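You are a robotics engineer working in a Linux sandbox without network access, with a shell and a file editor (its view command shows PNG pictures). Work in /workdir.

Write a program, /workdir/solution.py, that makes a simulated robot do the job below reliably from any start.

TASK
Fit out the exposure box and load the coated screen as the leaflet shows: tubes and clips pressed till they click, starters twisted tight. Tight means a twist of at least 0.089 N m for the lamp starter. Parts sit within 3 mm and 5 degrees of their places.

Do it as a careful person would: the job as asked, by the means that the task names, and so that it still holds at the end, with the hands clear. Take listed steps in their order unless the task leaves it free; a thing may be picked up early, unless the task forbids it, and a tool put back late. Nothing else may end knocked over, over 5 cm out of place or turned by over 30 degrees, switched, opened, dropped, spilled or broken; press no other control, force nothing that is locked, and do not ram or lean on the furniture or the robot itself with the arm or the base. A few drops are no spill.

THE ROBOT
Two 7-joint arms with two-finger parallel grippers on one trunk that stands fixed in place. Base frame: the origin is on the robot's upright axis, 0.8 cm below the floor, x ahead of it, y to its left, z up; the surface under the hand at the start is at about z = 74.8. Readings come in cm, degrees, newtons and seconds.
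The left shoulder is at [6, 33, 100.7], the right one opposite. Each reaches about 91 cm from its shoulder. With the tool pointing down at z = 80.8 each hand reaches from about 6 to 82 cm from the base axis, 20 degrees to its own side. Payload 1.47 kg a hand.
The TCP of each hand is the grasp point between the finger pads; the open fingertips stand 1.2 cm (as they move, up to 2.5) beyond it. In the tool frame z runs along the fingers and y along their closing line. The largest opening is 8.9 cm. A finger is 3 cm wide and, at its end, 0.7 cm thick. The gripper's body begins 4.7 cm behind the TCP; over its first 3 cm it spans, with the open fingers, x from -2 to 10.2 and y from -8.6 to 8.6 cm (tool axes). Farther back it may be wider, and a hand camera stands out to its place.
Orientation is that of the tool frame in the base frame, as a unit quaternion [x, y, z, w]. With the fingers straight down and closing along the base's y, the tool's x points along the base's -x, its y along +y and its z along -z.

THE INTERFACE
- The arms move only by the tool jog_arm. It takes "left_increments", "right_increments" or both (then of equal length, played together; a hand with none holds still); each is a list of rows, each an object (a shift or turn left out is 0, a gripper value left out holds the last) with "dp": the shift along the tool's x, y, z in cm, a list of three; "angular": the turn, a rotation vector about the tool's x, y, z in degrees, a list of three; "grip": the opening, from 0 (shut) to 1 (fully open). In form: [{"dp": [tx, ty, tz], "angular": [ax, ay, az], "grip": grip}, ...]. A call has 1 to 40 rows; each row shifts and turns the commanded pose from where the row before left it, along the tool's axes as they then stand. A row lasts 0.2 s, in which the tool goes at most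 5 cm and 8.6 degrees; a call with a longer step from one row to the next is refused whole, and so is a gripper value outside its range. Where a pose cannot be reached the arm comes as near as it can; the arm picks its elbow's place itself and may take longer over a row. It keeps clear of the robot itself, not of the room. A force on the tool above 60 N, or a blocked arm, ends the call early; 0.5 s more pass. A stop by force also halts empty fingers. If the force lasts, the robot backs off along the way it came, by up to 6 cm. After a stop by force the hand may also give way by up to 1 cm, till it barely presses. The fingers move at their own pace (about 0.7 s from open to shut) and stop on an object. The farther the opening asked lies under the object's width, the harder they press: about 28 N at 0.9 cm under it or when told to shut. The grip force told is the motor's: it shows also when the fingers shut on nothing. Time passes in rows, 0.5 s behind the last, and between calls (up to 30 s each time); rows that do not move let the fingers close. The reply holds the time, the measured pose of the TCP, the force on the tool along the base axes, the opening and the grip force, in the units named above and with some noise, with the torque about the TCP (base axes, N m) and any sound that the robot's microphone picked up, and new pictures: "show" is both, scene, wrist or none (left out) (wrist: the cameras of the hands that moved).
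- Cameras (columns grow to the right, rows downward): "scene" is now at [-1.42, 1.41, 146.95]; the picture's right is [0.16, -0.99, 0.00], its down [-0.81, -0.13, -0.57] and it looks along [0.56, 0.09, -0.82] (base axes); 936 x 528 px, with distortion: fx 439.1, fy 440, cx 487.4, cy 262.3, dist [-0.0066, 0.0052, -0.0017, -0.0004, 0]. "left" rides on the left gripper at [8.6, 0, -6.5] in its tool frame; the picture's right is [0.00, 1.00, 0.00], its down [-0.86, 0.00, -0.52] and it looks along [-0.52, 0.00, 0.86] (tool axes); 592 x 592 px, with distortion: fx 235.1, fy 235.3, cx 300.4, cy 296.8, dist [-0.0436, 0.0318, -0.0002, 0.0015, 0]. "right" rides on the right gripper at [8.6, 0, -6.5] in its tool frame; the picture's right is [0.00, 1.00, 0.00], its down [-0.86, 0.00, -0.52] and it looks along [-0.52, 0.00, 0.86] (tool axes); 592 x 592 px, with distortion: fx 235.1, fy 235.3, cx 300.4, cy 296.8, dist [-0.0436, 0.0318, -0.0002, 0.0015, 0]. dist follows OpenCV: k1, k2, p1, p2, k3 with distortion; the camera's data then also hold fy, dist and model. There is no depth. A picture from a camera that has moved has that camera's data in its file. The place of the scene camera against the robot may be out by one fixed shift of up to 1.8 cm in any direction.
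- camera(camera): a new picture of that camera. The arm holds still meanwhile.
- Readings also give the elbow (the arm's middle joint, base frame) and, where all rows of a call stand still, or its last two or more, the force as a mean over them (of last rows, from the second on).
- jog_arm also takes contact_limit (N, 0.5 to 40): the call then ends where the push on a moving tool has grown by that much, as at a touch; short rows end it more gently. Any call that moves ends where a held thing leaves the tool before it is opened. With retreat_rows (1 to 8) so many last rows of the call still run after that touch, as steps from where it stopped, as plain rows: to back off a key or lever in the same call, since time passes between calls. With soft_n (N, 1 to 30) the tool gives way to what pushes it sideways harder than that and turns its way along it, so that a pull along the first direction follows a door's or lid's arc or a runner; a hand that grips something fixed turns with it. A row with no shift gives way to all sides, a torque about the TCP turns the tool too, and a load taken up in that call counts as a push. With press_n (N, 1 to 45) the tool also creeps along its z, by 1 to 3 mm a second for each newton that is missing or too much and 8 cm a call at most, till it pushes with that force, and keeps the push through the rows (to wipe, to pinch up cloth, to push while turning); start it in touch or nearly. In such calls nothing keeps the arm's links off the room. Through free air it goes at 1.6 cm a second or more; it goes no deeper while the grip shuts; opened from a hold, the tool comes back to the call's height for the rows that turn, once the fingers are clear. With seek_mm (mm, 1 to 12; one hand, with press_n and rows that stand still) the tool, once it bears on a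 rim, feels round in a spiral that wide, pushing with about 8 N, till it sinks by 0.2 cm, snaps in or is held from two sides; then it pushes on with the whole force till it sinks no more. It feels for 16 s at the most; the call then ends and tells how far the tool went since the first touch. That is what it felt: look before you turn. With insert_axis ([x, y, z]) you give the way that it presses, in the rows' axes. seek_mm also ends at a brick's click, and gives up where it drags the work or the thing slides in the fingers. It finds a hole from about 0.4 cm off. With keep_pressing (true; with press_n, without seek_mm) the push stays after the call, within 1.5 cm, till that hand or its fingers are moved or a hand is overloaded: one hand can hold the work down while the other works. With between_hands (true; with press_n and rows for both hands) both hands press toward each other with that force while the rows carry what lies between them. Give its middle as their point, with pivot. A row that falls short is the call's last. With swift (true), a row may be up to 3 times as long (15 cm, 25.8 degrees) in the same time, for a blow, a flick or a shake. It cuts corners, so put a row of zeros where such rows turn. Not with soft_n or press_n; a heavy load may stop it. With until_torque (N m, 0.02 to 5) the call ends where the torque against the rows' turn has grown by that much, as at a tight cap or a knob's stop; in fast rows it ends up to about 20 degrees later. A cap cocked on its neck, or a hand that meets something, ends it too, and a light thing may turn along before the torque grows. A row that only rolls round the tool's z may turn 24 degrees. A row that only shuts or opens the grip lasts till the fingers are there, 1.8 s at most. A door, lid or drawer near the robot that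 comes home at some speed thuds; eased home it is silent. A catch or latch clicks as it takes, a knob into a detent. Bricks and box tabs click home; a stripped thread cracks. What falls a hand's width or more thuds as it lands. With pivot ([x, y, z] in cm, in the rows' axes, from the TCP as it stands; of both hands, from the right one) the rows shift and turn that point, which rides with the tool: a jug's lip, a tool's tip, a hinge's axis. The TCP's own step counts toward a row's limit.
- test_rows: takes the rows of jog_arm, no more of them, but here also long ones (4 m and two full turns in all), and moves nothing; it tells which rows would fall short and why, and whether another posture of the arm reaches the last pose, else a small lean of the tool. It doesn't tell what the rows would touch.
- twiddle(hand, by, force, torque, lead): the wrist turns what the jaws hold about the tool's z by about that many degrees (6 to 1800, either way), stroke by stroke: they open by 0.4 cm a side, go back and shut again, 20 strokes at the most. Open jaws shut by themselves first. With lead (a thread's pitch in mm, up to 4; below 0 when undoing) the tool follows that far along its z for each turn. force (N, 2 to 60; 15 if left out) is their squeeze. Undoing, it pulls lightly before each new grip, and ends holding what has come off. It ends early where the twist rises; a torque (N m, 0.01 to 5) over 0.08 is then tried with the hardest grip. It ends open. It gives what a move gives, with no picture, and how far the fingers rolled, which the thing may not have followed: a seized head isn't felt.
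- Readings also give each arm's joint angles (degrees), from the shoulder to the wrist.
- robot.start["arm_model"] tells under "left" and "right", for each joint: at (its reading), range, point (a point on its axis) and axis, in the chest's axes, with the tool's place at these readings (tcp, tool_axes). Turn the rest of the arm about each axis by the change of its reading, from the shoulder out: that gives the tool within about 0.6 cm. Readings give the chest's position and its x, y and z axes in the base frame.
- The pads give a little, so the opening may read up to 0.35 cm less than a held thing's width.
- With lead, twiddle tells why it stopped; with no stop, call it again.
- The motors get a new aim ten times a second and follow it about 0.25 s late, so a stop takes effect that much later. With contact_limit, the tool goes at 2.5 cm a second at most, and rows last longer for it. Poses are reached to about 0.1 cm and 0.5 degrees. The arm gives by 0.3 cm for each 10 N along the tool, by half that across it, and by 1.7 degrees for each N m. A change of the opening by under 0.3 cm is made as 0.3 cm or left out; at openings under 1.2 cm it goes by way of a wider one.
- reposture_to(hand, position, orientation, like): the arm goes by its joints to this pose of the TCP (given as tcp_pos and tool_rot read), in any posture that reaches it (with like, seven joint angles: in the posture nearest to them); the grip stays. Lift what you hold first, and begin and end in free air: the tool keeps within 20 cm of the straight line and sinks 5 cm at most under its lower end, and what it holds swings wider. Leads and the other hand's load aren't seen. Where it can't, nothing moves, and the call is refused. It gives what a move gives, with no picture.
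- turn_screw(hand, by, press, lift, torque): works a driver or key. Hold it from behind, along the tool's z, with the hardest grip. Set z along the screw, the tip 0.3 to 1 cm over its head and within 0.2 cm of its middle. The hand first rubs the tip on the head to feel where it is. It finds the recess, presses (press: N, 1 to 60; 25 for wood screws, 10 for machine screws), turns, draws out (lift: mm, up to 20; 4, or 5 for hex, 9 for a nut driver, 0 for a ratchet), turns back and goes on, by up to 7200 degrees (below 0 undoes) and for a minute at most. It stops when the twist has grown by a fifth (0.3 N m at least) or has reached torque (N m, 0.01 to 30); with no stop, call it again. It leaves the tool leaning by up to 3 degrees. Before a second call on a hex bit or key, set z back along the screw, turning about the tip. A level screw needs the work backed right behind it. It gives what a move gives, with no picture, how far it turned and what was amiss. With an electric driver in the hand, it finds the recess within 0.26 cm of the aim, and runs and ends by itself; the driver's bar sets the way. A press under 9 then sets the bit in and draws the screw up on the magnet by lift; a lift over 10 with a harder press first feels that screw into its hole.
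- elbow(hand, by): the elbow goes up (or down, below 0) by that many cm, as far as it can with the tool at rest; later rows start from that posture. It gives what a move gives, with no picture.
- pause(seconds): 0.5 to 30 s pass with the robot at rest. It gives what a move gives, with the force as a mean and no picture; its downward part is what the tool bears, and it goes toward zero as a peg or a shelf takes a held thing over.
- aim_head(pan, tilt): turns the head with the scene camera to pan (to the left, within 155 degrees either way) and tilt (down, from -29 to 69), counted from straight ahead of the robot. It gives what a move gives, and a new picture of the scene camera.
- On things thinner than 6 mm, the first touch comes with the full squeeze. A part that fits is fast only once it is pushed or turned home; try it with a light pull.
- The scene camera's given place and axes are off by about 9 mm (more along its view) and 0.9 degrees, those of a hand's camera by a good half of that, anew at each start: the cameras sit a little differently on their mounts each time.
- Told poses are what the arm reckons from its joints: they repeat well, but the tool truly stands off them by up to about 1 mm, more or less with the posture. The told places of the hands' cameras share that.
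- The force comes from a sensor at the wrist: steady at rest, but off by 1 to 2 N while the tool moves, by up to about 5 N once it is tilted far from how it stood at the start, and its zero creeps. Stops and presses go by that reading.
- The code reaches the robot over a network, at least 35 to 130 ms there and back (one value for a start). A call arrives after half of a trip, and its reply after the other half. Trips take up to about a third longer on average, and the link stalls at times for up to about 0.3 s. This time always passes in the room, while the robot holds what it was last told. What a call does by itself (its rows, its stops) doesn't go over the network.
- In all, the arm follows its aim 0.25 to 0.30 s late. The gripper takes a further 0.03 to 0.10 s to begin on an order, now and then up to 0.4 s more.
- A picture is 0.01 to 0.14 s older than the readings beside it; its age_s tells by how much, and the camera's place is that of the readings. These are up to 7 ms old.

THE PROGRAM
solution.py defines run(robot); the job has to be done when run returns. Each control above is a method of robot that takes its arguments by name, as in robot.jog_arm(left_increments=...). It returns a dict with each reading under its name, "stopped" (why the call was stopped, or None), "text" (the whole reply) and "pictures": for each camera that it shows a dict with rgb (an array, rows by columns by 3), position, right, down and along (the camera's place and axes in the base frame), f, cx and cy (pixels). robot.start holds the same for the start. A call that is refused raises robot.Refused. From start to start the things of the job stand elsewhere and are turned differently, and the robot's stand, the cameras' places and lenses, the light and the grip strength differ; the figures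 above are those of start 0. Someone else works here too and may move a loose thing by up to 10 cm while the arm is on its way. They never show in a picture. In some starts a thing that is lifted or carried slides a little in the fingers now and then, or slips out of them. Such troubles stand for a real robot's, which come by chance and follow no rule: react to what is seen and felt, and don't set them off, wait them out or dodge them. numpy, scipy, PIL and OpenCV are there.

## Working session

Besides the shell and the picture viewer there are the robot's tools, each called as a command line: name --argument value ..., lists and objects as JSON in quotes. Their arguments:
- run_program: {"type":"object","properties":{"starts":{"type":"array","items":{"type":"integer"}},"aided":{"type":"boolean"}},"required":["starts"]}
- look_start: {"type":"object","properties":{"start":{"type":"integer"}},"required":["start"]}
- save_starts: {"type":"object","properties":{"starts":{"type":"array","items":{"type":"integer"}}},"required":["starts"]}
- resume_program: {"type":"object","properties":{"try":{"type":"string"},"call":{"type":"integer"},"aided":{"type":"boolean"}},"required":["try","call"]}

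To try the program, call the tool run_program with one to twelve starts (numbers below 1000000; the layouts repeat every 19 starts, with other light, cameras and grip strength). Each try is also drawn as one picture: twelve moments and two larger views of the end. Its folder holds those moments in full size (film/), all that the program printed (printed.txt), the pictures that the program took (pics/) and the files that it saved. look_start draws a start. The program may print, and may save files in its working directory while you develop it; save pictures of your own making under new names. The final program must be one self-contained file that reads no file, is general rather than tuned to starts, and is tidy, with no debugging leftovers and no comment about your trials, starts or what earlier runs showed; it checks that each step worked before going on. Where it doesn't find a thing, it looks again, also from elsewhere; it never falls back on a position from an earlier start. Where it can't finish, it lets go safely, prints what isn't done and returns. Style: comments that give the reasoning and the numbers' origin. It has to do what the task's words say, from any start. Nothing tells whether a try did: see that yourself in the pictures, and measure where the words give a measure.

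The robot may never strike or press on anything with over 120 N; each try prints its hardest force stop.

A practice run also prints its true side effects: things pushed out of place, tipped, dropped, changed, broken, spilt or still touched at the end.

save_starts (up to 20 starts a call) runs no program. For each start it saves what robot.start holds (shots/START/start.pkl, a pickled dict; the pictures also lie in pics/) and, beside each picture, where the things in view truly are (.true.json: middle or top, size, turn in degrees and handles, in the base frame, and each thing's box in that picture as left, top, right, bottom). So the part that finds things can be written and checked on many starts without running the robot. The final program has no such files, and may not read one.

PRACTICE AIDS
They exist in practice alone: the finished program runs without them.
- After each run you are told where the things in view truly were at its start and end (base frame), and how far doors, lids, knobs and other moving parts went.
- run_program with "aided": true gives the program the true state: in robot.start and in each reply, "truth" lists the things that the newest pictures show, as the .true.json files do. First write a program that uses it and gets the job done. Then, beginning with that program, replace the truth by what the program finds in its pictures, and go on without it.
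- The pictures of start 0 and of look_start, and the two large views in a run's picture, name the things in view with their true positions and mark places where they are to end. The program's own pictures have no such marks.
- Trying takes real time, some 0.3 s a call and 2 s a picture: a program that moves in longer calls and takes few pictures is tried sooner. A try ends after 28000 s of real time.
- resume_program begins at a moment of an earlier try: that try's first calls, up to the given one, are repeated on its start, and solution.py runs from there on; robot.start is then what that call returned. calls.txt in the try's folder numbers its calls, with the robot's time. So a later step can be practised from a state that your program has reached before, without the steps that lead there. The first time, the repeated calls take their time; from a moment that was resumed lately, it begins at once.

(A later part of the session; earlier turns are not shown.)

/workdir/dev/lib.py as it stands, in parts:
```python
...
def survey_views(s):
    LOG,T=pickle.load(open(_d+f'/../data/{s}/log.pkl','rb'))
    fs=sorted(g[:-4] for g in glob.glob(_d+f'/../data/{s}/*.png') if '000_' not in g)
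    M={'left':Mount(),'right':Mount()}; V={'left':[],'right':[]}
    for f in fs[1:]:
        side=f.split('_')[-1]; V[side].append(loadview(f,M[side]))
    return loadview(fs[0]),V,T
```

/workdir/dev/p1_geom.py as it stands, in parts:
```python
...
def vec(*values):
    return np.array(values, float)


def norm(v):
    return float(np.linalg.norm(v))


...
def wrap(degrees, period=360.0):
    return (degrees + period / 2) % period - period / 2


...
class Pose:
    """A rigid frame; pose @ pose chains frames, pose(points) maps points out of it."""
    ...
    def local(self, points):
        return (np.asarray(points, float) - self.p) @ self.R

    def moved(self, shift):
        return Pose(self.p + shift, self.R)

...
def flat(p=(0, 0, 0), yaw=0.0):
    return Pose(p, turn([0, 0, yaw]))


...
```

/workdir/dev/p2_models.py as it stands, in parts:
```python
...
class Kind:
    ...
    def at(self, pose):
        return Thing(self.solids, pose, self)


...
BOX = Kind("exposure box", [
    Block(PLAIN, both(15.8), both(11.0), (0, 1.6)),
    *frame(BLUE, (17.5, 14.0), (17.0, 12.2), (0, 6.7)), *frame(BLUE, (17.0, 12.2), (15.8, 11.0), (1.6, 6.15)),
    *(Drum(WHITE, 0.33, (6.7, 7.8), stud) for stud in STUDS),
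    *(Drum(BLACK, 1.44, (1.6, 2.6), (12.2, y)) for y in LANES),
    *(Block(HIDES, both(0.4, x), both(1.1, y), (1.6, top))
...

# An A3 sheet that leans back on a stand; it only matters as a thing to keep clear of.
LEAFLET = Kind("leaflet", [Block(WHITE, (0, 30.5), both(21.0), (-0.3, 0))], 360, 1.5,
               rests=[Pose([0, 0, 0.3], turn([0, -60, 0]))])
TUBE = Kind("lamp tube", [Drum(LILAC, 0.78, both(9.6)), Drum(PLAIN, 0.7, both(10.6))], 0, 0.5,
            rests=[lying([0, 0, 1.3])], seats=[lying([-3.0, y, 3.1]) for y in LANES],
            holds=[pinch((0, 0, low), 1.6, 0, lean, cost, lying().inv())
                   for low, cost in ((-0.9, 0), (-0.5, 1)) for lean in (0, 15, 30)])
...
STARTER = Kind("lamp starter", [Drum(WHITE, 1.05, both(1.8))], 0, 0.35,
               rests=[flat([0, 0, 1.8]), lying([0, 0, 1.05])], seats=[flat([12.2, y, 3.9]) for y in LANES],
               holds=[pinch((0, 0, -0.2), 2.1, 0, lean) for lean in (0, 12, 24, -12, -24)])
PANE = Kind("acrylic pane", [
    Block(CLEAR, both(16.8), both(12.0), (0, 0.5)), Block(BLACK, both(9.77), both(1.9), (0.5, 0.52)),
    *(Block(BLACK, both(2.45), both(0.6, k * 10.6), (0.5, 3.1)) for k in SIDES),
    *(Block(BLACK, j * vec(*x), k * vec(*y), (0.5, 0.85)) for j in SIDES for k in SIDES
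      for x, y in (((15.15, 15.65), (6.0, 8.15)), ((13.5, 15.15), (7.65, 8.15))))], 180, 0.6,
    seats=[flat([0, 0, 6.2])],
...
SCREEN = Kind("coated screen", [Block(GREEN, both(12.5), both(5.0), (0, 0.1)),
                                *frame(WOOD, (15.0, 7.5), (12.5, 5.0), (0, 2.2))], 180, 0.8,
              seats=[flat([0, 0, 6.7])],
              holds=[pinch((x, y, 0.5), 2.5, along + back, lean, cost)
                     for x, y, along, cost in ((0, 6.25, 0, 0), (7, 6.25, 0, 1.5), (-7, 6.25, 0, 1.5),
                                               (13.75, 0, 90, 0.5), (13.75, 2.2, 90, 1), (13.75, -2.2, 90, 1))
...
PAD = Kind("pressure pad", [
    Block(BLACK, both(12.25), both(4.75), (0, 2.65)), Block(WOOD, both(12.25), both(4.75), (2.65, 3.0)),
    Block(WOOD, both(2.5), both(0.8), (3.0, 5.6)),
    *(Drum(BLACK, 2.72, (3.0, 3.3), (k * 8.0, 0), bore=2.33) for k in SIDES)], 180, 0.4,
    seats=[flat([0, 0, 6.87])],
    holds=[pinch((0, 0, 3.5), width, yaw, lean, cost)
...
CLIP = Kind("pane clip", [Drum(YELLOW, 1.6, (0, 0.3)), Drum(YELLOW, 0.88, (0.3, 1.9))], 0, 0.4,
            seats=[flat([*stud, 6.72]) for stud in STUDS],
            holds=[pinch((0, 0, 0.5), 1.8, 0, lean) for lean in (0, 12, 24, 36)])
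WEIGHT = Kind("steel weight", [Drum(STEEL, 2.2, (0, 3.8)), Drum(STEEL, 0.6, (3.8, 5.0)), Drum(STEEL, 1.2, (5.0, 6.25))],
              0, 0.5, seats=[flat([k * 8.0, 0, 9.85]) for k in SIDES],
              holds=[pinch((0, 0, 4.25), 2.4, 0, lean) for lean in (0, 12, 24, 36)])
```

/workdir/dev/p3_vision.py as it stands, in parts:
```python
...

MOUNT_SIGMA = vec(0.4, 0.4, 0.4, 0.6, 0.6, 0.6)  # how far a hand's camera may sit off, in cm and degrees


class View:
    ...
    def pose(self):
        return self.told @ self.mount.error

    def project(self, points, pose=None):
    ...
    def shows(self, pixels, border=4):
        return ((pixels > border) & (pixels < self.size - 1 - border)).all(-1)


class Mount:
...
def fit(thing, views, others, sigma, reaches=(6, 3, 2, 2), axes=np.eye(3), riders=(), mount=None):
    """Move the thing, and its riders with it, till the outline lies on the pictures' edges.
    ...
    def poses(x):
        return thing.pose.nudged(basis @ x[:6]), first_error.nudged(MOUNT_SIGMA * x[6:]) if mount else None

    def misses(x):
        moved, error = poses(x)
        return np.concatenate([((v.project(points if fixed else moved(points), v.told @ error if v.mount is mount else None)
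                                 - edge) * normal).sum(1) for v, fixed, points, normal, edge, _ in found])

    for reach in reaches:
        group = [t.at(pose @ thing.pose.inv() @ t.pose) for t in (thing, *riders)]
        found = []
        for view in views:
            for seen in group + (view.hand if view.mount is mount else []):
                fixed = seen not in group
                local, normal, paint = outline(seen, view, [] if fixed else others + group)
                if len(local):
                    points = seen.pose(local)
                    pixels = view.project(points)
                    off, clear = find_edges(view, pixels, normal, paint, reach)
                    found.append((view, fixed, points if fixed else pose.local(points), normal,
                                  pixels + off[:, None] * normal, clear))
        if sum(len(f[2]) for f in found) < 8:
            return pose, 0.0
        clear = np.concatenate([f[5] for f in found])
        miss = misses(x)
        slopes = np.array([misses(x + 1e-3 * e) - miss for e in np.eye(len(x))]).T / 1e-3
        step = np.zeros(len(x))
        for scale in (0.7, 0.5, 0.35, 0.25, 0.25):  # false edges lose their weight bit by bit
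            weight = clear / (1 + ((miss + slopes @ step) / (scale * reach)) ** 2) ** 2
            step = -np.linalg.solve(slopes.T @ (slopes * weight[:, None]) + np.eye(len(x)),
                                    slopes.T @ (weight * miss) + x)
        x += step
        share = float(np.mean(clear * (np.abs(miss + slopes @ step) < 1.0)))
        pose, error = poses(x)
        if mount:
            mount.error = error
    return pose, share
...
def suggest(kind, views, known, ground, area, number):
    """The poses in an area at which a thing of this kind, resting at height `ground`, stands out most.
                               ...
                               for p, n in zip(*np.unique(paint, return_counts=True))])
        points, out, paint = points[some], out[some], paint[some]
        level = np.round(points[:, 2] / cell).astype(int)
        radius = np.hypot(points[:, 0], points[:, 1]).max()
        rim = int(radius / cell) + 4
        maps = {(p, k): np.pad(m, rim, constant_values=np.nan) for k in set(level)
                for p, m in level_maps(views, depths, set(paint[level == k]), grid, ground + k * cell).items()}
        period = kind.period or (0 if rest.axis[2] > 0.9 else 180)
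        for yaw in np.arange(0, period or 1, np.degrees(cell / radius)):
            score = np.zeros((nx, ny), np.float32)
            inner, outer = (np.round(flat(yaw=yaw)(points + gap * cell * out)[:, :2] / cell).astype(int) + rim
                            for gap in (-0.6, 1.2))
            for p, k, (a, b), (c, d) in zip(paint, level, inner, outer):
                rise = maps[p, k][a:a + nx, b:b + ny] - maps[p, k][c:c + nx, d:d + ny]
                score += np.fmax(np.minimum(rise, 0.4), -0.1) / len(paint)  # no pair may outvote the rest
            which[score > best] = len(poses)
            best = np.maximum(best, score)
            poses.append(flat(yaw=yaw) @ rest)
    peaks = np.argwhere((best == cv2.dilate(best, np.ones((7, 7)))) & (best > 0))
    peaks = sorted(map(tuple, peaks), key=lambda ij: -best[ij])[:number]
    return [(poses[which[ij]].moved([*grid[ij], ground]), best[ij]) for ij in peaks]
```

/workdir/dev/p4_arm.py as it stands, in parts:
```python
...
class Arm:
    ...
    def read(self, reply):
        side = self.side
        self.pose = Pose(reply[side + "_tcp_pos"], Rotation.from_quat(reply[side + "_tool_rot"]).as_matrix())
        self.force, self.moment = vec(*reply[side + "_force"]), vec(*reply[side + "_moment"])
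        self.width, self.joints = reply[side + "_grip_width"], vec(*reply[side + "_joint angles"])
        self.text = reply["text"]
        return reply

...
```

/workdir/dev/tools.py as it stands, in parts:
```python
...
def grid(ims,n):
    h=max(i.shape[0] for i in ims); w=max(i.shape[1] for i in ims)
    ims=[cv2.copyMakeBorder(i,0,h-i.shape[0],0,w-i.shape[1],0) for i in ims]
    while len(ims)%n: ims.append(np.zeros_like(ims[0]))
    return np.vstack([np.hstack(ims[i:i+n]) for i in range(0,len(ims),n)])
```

View /workdir/tmp/a.png

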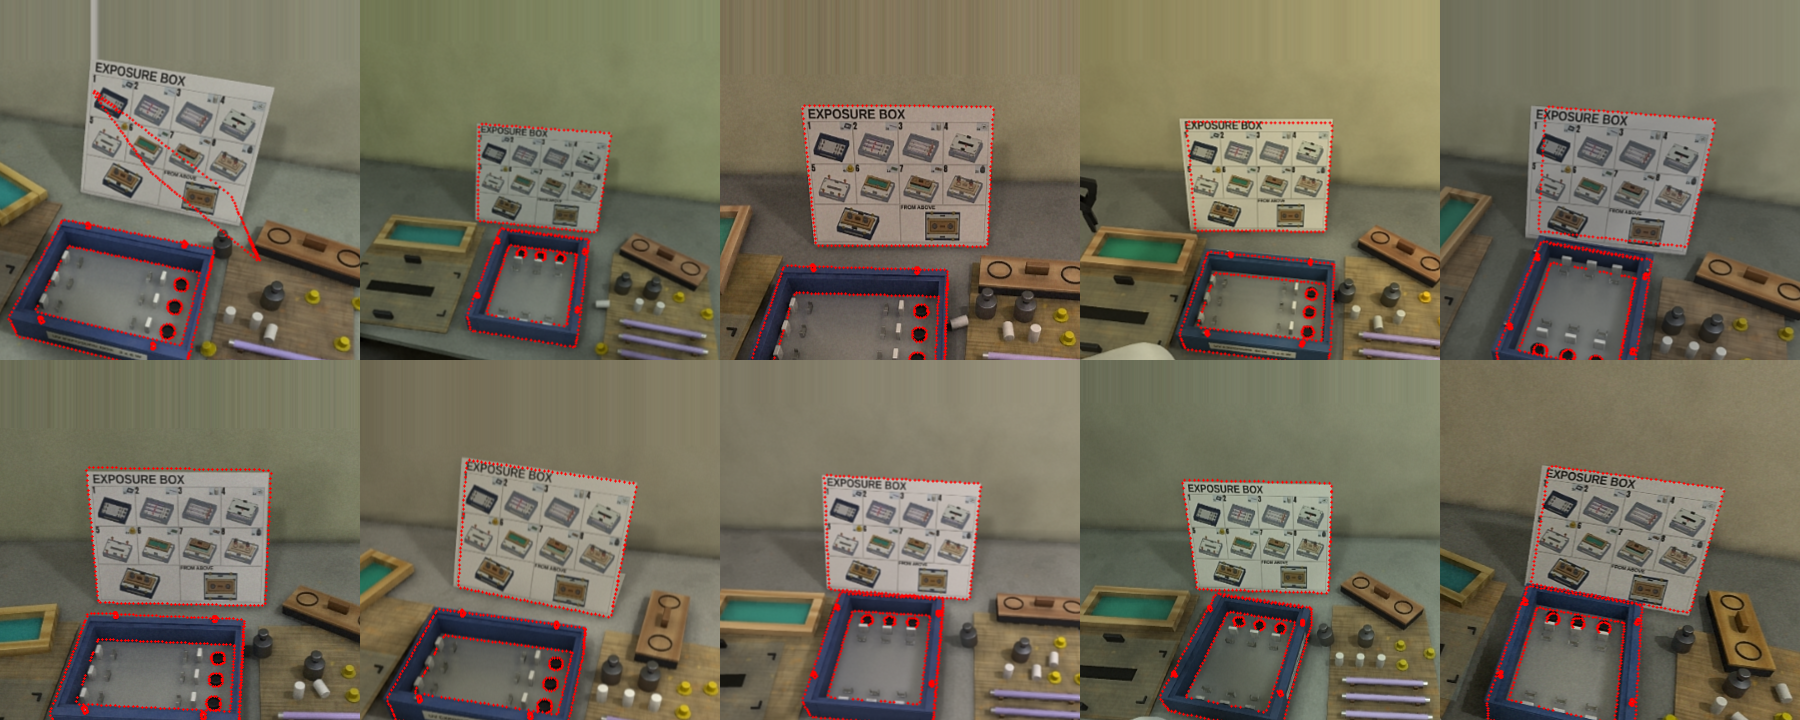

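```bash
cd /workdir/dev; python3 - <<'E'
s=open('p3_vision.py').read()
s=s.replace("for yaw in np.arange(0, period or 1, np.degrees(cell / radius)):","for yaw in np.arange(-period / 2, period / 2 + 0.1, np.degrees(cell / radius)):")
open('p3_vision.py','w').write(s)
s=open('p2_models.py').read()
s=s.replace("# An A3 sheet that leans back on a stand; it only matters as a thing to keep clear of.","# An A3 sheet that leans back and faces the reader within 45 degrees; a thing to keep clear of.").replace("(-0.3, 0))], 360, 1.5,","(-0.3, 0))], 90, 1.0,")
open('p2_models.py','w').write(s)
E
cat > /tmp/t2.py <<'E'
import sys,time; sys.path.insert(0,'dev')
from lib import *
cv2.setNumThreads(1)
AREA=((15,110),(-75,100))
def calib(s,say=True):
    sc,V,T=survey_views(s); tb=T[0]; t0=time.time()
    p=suggest(BOX,[sc],[],74.2,AREA,1)[0][0]
    sh,q=max(((lambda r:(r[1],r[0]))(fit(BOX.at(p@flat(yaw=fl)),[sc],[],(2,2,1,.01,.01,4))) for fl in (0,180)),key=lambda o:o[0])
    tp=vec(*tb['centre'][:2],tb['foot_top_z'][0]); o=[q.p-tp]
    for side,ids in (('left',(0,1,2,3)),('right',(1,2,3,4))):
        W=[V[side][i] for i in ids]; m=W[0].mount
        q,sh=fit(BOX.at(q),W,[],(2,2,2,.01,.01,3),(32,20,14,10,6,4,3,2,2),mount=m); o+=[q.p-tp,'%.1f %.2f'%(wrap(q.yaw-tb['yaw']),sh)]
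    box=BOX.at(q)
    q,sh=fit(box,[sc],[],[1e-3]*6,(20,12,6,4,2,2),mount=sc.mount)
    if say: print(s,*o,'%.2f'%sh,'%.0fs'%(time.time()-t0))
    return sc,V,T,box
if __name__=='__main__':
  for s in map(int,sys.argv[1:]):
    sc,V,T,box=calib(s); views=V['left']+V['right']; known=[box]; z0=box.pose.p[2]
    for kind in (LEAFLET,SCREEN,PANE,PAD,TUBE,CLIP,WEIGHT,STARTER):
        t0=time.time(); n=max(len(kind.seats),1); W=views+[sc] if kind is LEAFLET else views
        c=suggest(kind,W,known,z0+(0.4 if kind.seats else 0),AREA,2*n+1); t1=time.time(); out=[]
        for p,v in c:
            U=[w for w in W if w.shows(w.project(p.p),-20)]
            q,sh=fit(kind.at(p),U,known,(.5,.5,.4,5,5,6),(5,3,2,2)); out.append((sh,q,v))
        out.sort(key=lambda o:-o[0]); txt=[]
        for i,(sh,q,v) in enumerate(out[:n+1]):
            th=kind.at(q); cen=q(th.hull.middle); tt=[t for t in T if t['name']==kind.name]
            if tt:
                t=min(tt,key=lambda t:norm(cen-t['centre'])); e=norm(cen-t['centre'])
            else: e=0
            txt.append('%s%.2f/%.2f e%.2f'%('| ' if i==n else '',v,sh,e))
            if i<n: known.append(th)
        print('  ',kind.name[-6:],*txt,'%.0f+%.0fs'%(t1-t0,time.time()-t1))
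E
cd ..; export OMP_NUM_THREADS=1 OPENBLAS_NUM_THREADS=1; python3 /tmp/t2.py 20 23 > /tmp/o1 & python3 /tmp/t2.py 32 36 > /tmp/o2; wait; cat /tmp/o1 /tmp/o2
```

```text
20 [0.07 0.81 1.03] [ 0.06  0.04 -0.  ] -0.3 0.81 [ 0.01  0.09 -0.26] -0.2 0.84 0.89 2s
   eaflet 0.25/0.13 e0.00 | 0.26/0.08 e0.00 0+0s
   screen 0.33/0.81 e0.07 | 0.22/0.54 e6.34 0+0s
   c pane 0.34/0.81 e0.10 | 0.17/0.15 e80.36 0+1s
   re pad 0.35/0.71 e0.13 | 0.16/0.31 e2.35 2+0s
   p tube 0.40/0.89 e0.14 0.40/0.88 e0.14 0.40/0.87 e0.18 | 0.22/0.49 e10.07 0+1s
   e clip 0.39/0.83 e0.06 0.40/0.82 e0.08 0.40/0.82 e0.17 0.40/0.79 e0.29 | 0.02/0.04 e80.92 0+1s
   weight 0.27/0.74 e0.24 0.37/0.70 e0.14 | 0.31/0.21 e47.26 0+0s
   tarter 0.40/0.75 e0.10 0.40/0.75 e0.10 0.40/0.75 e0.10 | 0.40/0.75 e0.10 1+1s
23 [0.56 1.28 0.46] [ 0.1   0.05 -0.02] 0.2 0.85 [ 0.12  0.14 -0.1 ] 0.1 0.86 0.86 2s
   eaflet 0.30/0.39 e0.00 | 0.26/0.11 e0.00 0+0s
   screen 0.19/0.79 e0.20 | 0.11/0.15 e12.30 1+0s
   c pane 0.35/0.88 e0.18 | 0.17/0.25 e62.60 0+0s
   re pad 0.32/0.79 e0.19 | 0.17/0.20 e9.01 2+1s
   p tube 0.40/0.86 e0.08 0.40/0.77 e0.14 0.39/0.77 e0.17 | 0.17/0.30 e47.71 0+1s
   e clip 0.40/0.91 e0.17 0.39/0.86 e0.21 0.40/0.76 e0.14 0.40/0.72 e0.19 | 0.40/0.72 e0.20 0+0s
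   weight 0.34/0.73 e0.12 0.36/0.70 e0.19 | 0.36/0.16 e36.52 0+0s
   tarter 0.40/0.68 e0.14 0.40/0.68 e0.14 0.40/0.68 e0.17 | 0.40/0.62 e0.16 1+0s
32 [ 0.46 -1.96  0.38] [ 0.    0.05 -0.04] -0.1 0.83 [ 0.05  0.04 -0.3 ] -0.1 0.82 0.87 2s
   eaflet 0.28/0.81 e0.00 | 0.25/0.26 e0.00 0+0s
   screen 0.30/0.79 e0.11 | 0.14/0.24 e11.00 1+0s
   c pane 0.34/0.82 e0.11 | 0.19/0.23 e72.65 0+0s
   re pad 0.34/0.73 e0.36 | 0.16/0.36 e4.95 2+0s
   p tube 0.40/0.86 e0.14 0.40/0.85 e0.23 0.40/0.79 e0.20 | 0.25/0.48 e8.03 0+1s
   e clip 0.40/0.85 e0.18 0.39/0.84 e0.22 0.37/0.79 e0.24 0.40/0.72 e0.14 | 0.05/0.12 e112.67 0+0s
   weight 0.36/0.67 e0.29 0.28/0.51 e0.43 | 0.33/0.13 e12.37 0+0s
   tarter 0.40/0.77 e0.19 0.40/0.77 e0.19 0.40/0.77 e0.20 | 0.40/0.76 e0.19 1+0s
36 [ 0.57 -1.37  2.55] [-0.   -0.03 -0.01] -0.2 0.84 [ 0.08 -0.01 -0.19] -0.1 0.83 0.88 2s
   eaflet 0.32/0.88 e0.00 | 0.25/0.15 e0.00 0+0s
   screen 0.29/0.74 e0.09 | 0.12/0.17 e86.26 0+0s
   c pane 0.35/0.87 e0.12 | 0.17/0.13 e72.60 1+0s
   re pad 0.34/0.74 e0.12 | 0.16/0.23 e11.89 2+0s
   p tube 0.40/0.80 e0.07 0.40/0.80 e0.07 0.40/0.74 e0.21 | 0.40/0.73 e0.07 0+0s
   e clip 0.40/0.81 e0.09 0.40/0.79 e0.16 0.40/0.77 e0.11 0.40/0.76 e0.08 | 0.12/0.36 e45.04 0+0s
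   weight 0.28/0.72 e0.29 0.34/0.68 e0.19 | 0.27/0.21 e2.05 0+0s
   tarter 0.40/0.77 e0.13 0.39/0.76 e0.17 0.40/0.76 e0.12 | 0.40/0.76 e0.12 1+1s
```

```bash
cd /workdir/dev; python3 - <<'E'
s=open('p3_vision.py').read()
s=s.replace('''                score += np.fmax(np.minimum(rise, 0.4), -0.1) / len(paint)  # no pair may outvote the rest
''','''                score += np.fmax(rise / (np.abs(rise) + 0.25), -0.2)  # no pair may outvote the rest
''')
a=s.index("    peaks = np.argwhere(")
s=s[:a]+'''    found = []
    while len(found) < number and best.max() > 0:
        a, b = np.unravel_index(np.argmax(best), best.shape)
        found.append(poses[which[a, b]].moved([*grid[a, b], ground]))
        best[max(a - 3, 0):a + 4, max(b - 3, 0):b + 4] = 0
    return found
'''
s=s.replace('''                    found.append((view, fixed, points if fixed else pose.local(points), normal,
                                  pixels + off[:, None] * normal, clear))''','''                    found.append((view, fixed, points if fixed else pose.local(points), normal,
                                  pixels + off[:, None] * normal, clear))
                    # Points of one outline share their errors, so each counts less the more there are.
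                    worth.append(clear * (PADW / len(views) if fixed else 2) / np.sqrt(len(clear)))''')
s=s.replace("        found = []\n        for view in views:","        found, worth = [], []\n        for view in views:")
s=s.replace("weight = clear / (1 +","weight = np.concatenate(worth) / (1 +")
s=s.replace("MOUNT_SIGMA = vec","PADW=2\nMOUNT_SIGMA = vec")
open('p3_vision.py','w').write(s)
E
cat > /tmp/t3.py <<'E'
import sys; sys.path.insert(0,'/tmp')
from t2 import *
import lib
lib.PADW=float(sys.argv[1]); R=[]
for s in (20,23,29,30,31,32,33,34,35,36):
    sc,V,T=survey_views(s); tb=T[0]; tp=vec(*tb['centre'][:2],tb['foot_top_z'][0]); o=[]
    for side,ids in (('left',(0,1,2,3)),('left',(0,2,3)),('right',(1,2,3,4))):
        W=[V[side][i] for i in ids]; m=W[0].mount; m.error=Pose()
        q,sh=fit(BOX.at(flat(tp+[1,1,1],tb['yaw'])),W,[],(2,2,2,.01,.01,3),(32,20,14,10,6,4,3,2,2),mount=m); o+=[norm((q.p-tp)[:2]),q.p[2]-tp[2],sh]
    R.append(o)
print(sys.argv[1],np.mean(R,0),np.std(R,0))
E
cd ..; export OMP_NUM_THREADS=1 OPENBLAS_NUM_THREADS=1; (python3 /tmp/t3.py 0.3;python3 /tmp/t3.py 1) > /tmp/o1 & (python3 /tmp/t3.py 3;python3 /tmp/t3.py 0.001) > /tmp/o2; wait; cat /tmp/o1 /tmp/o2
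```

```text
0.3 [ 0.06 -0.07  0.77  0.06 -0.12  0.76  0.12 -0.21  0.79] [0.04 0.1  0.02 0.04 0.23 0.02 0.04 0.25 0.06]
1 [ 0.06 -0.06  0.8   0.06 -0.09  0.8   0.09 -0.22  0.82] [0.04 0.06 0.02 0.04 0.12 0.02 0.04 0.08 0.03]
3 [ 0.06 -0.02  0.83  0.06 -0.03  0.83  0.09 -0.2   0.82] [0.03 0.02 0.02 0.03 0.03 0.02 0.04 0.06 0.02]
0.001 [ 0.06 -0.07  0.76  0.06 -0.11  0.74  0.14 -0.29  0.72] [0.04 0.11 0.02 0.04 0.25 0.03 0.04 0.27 0.07]
```

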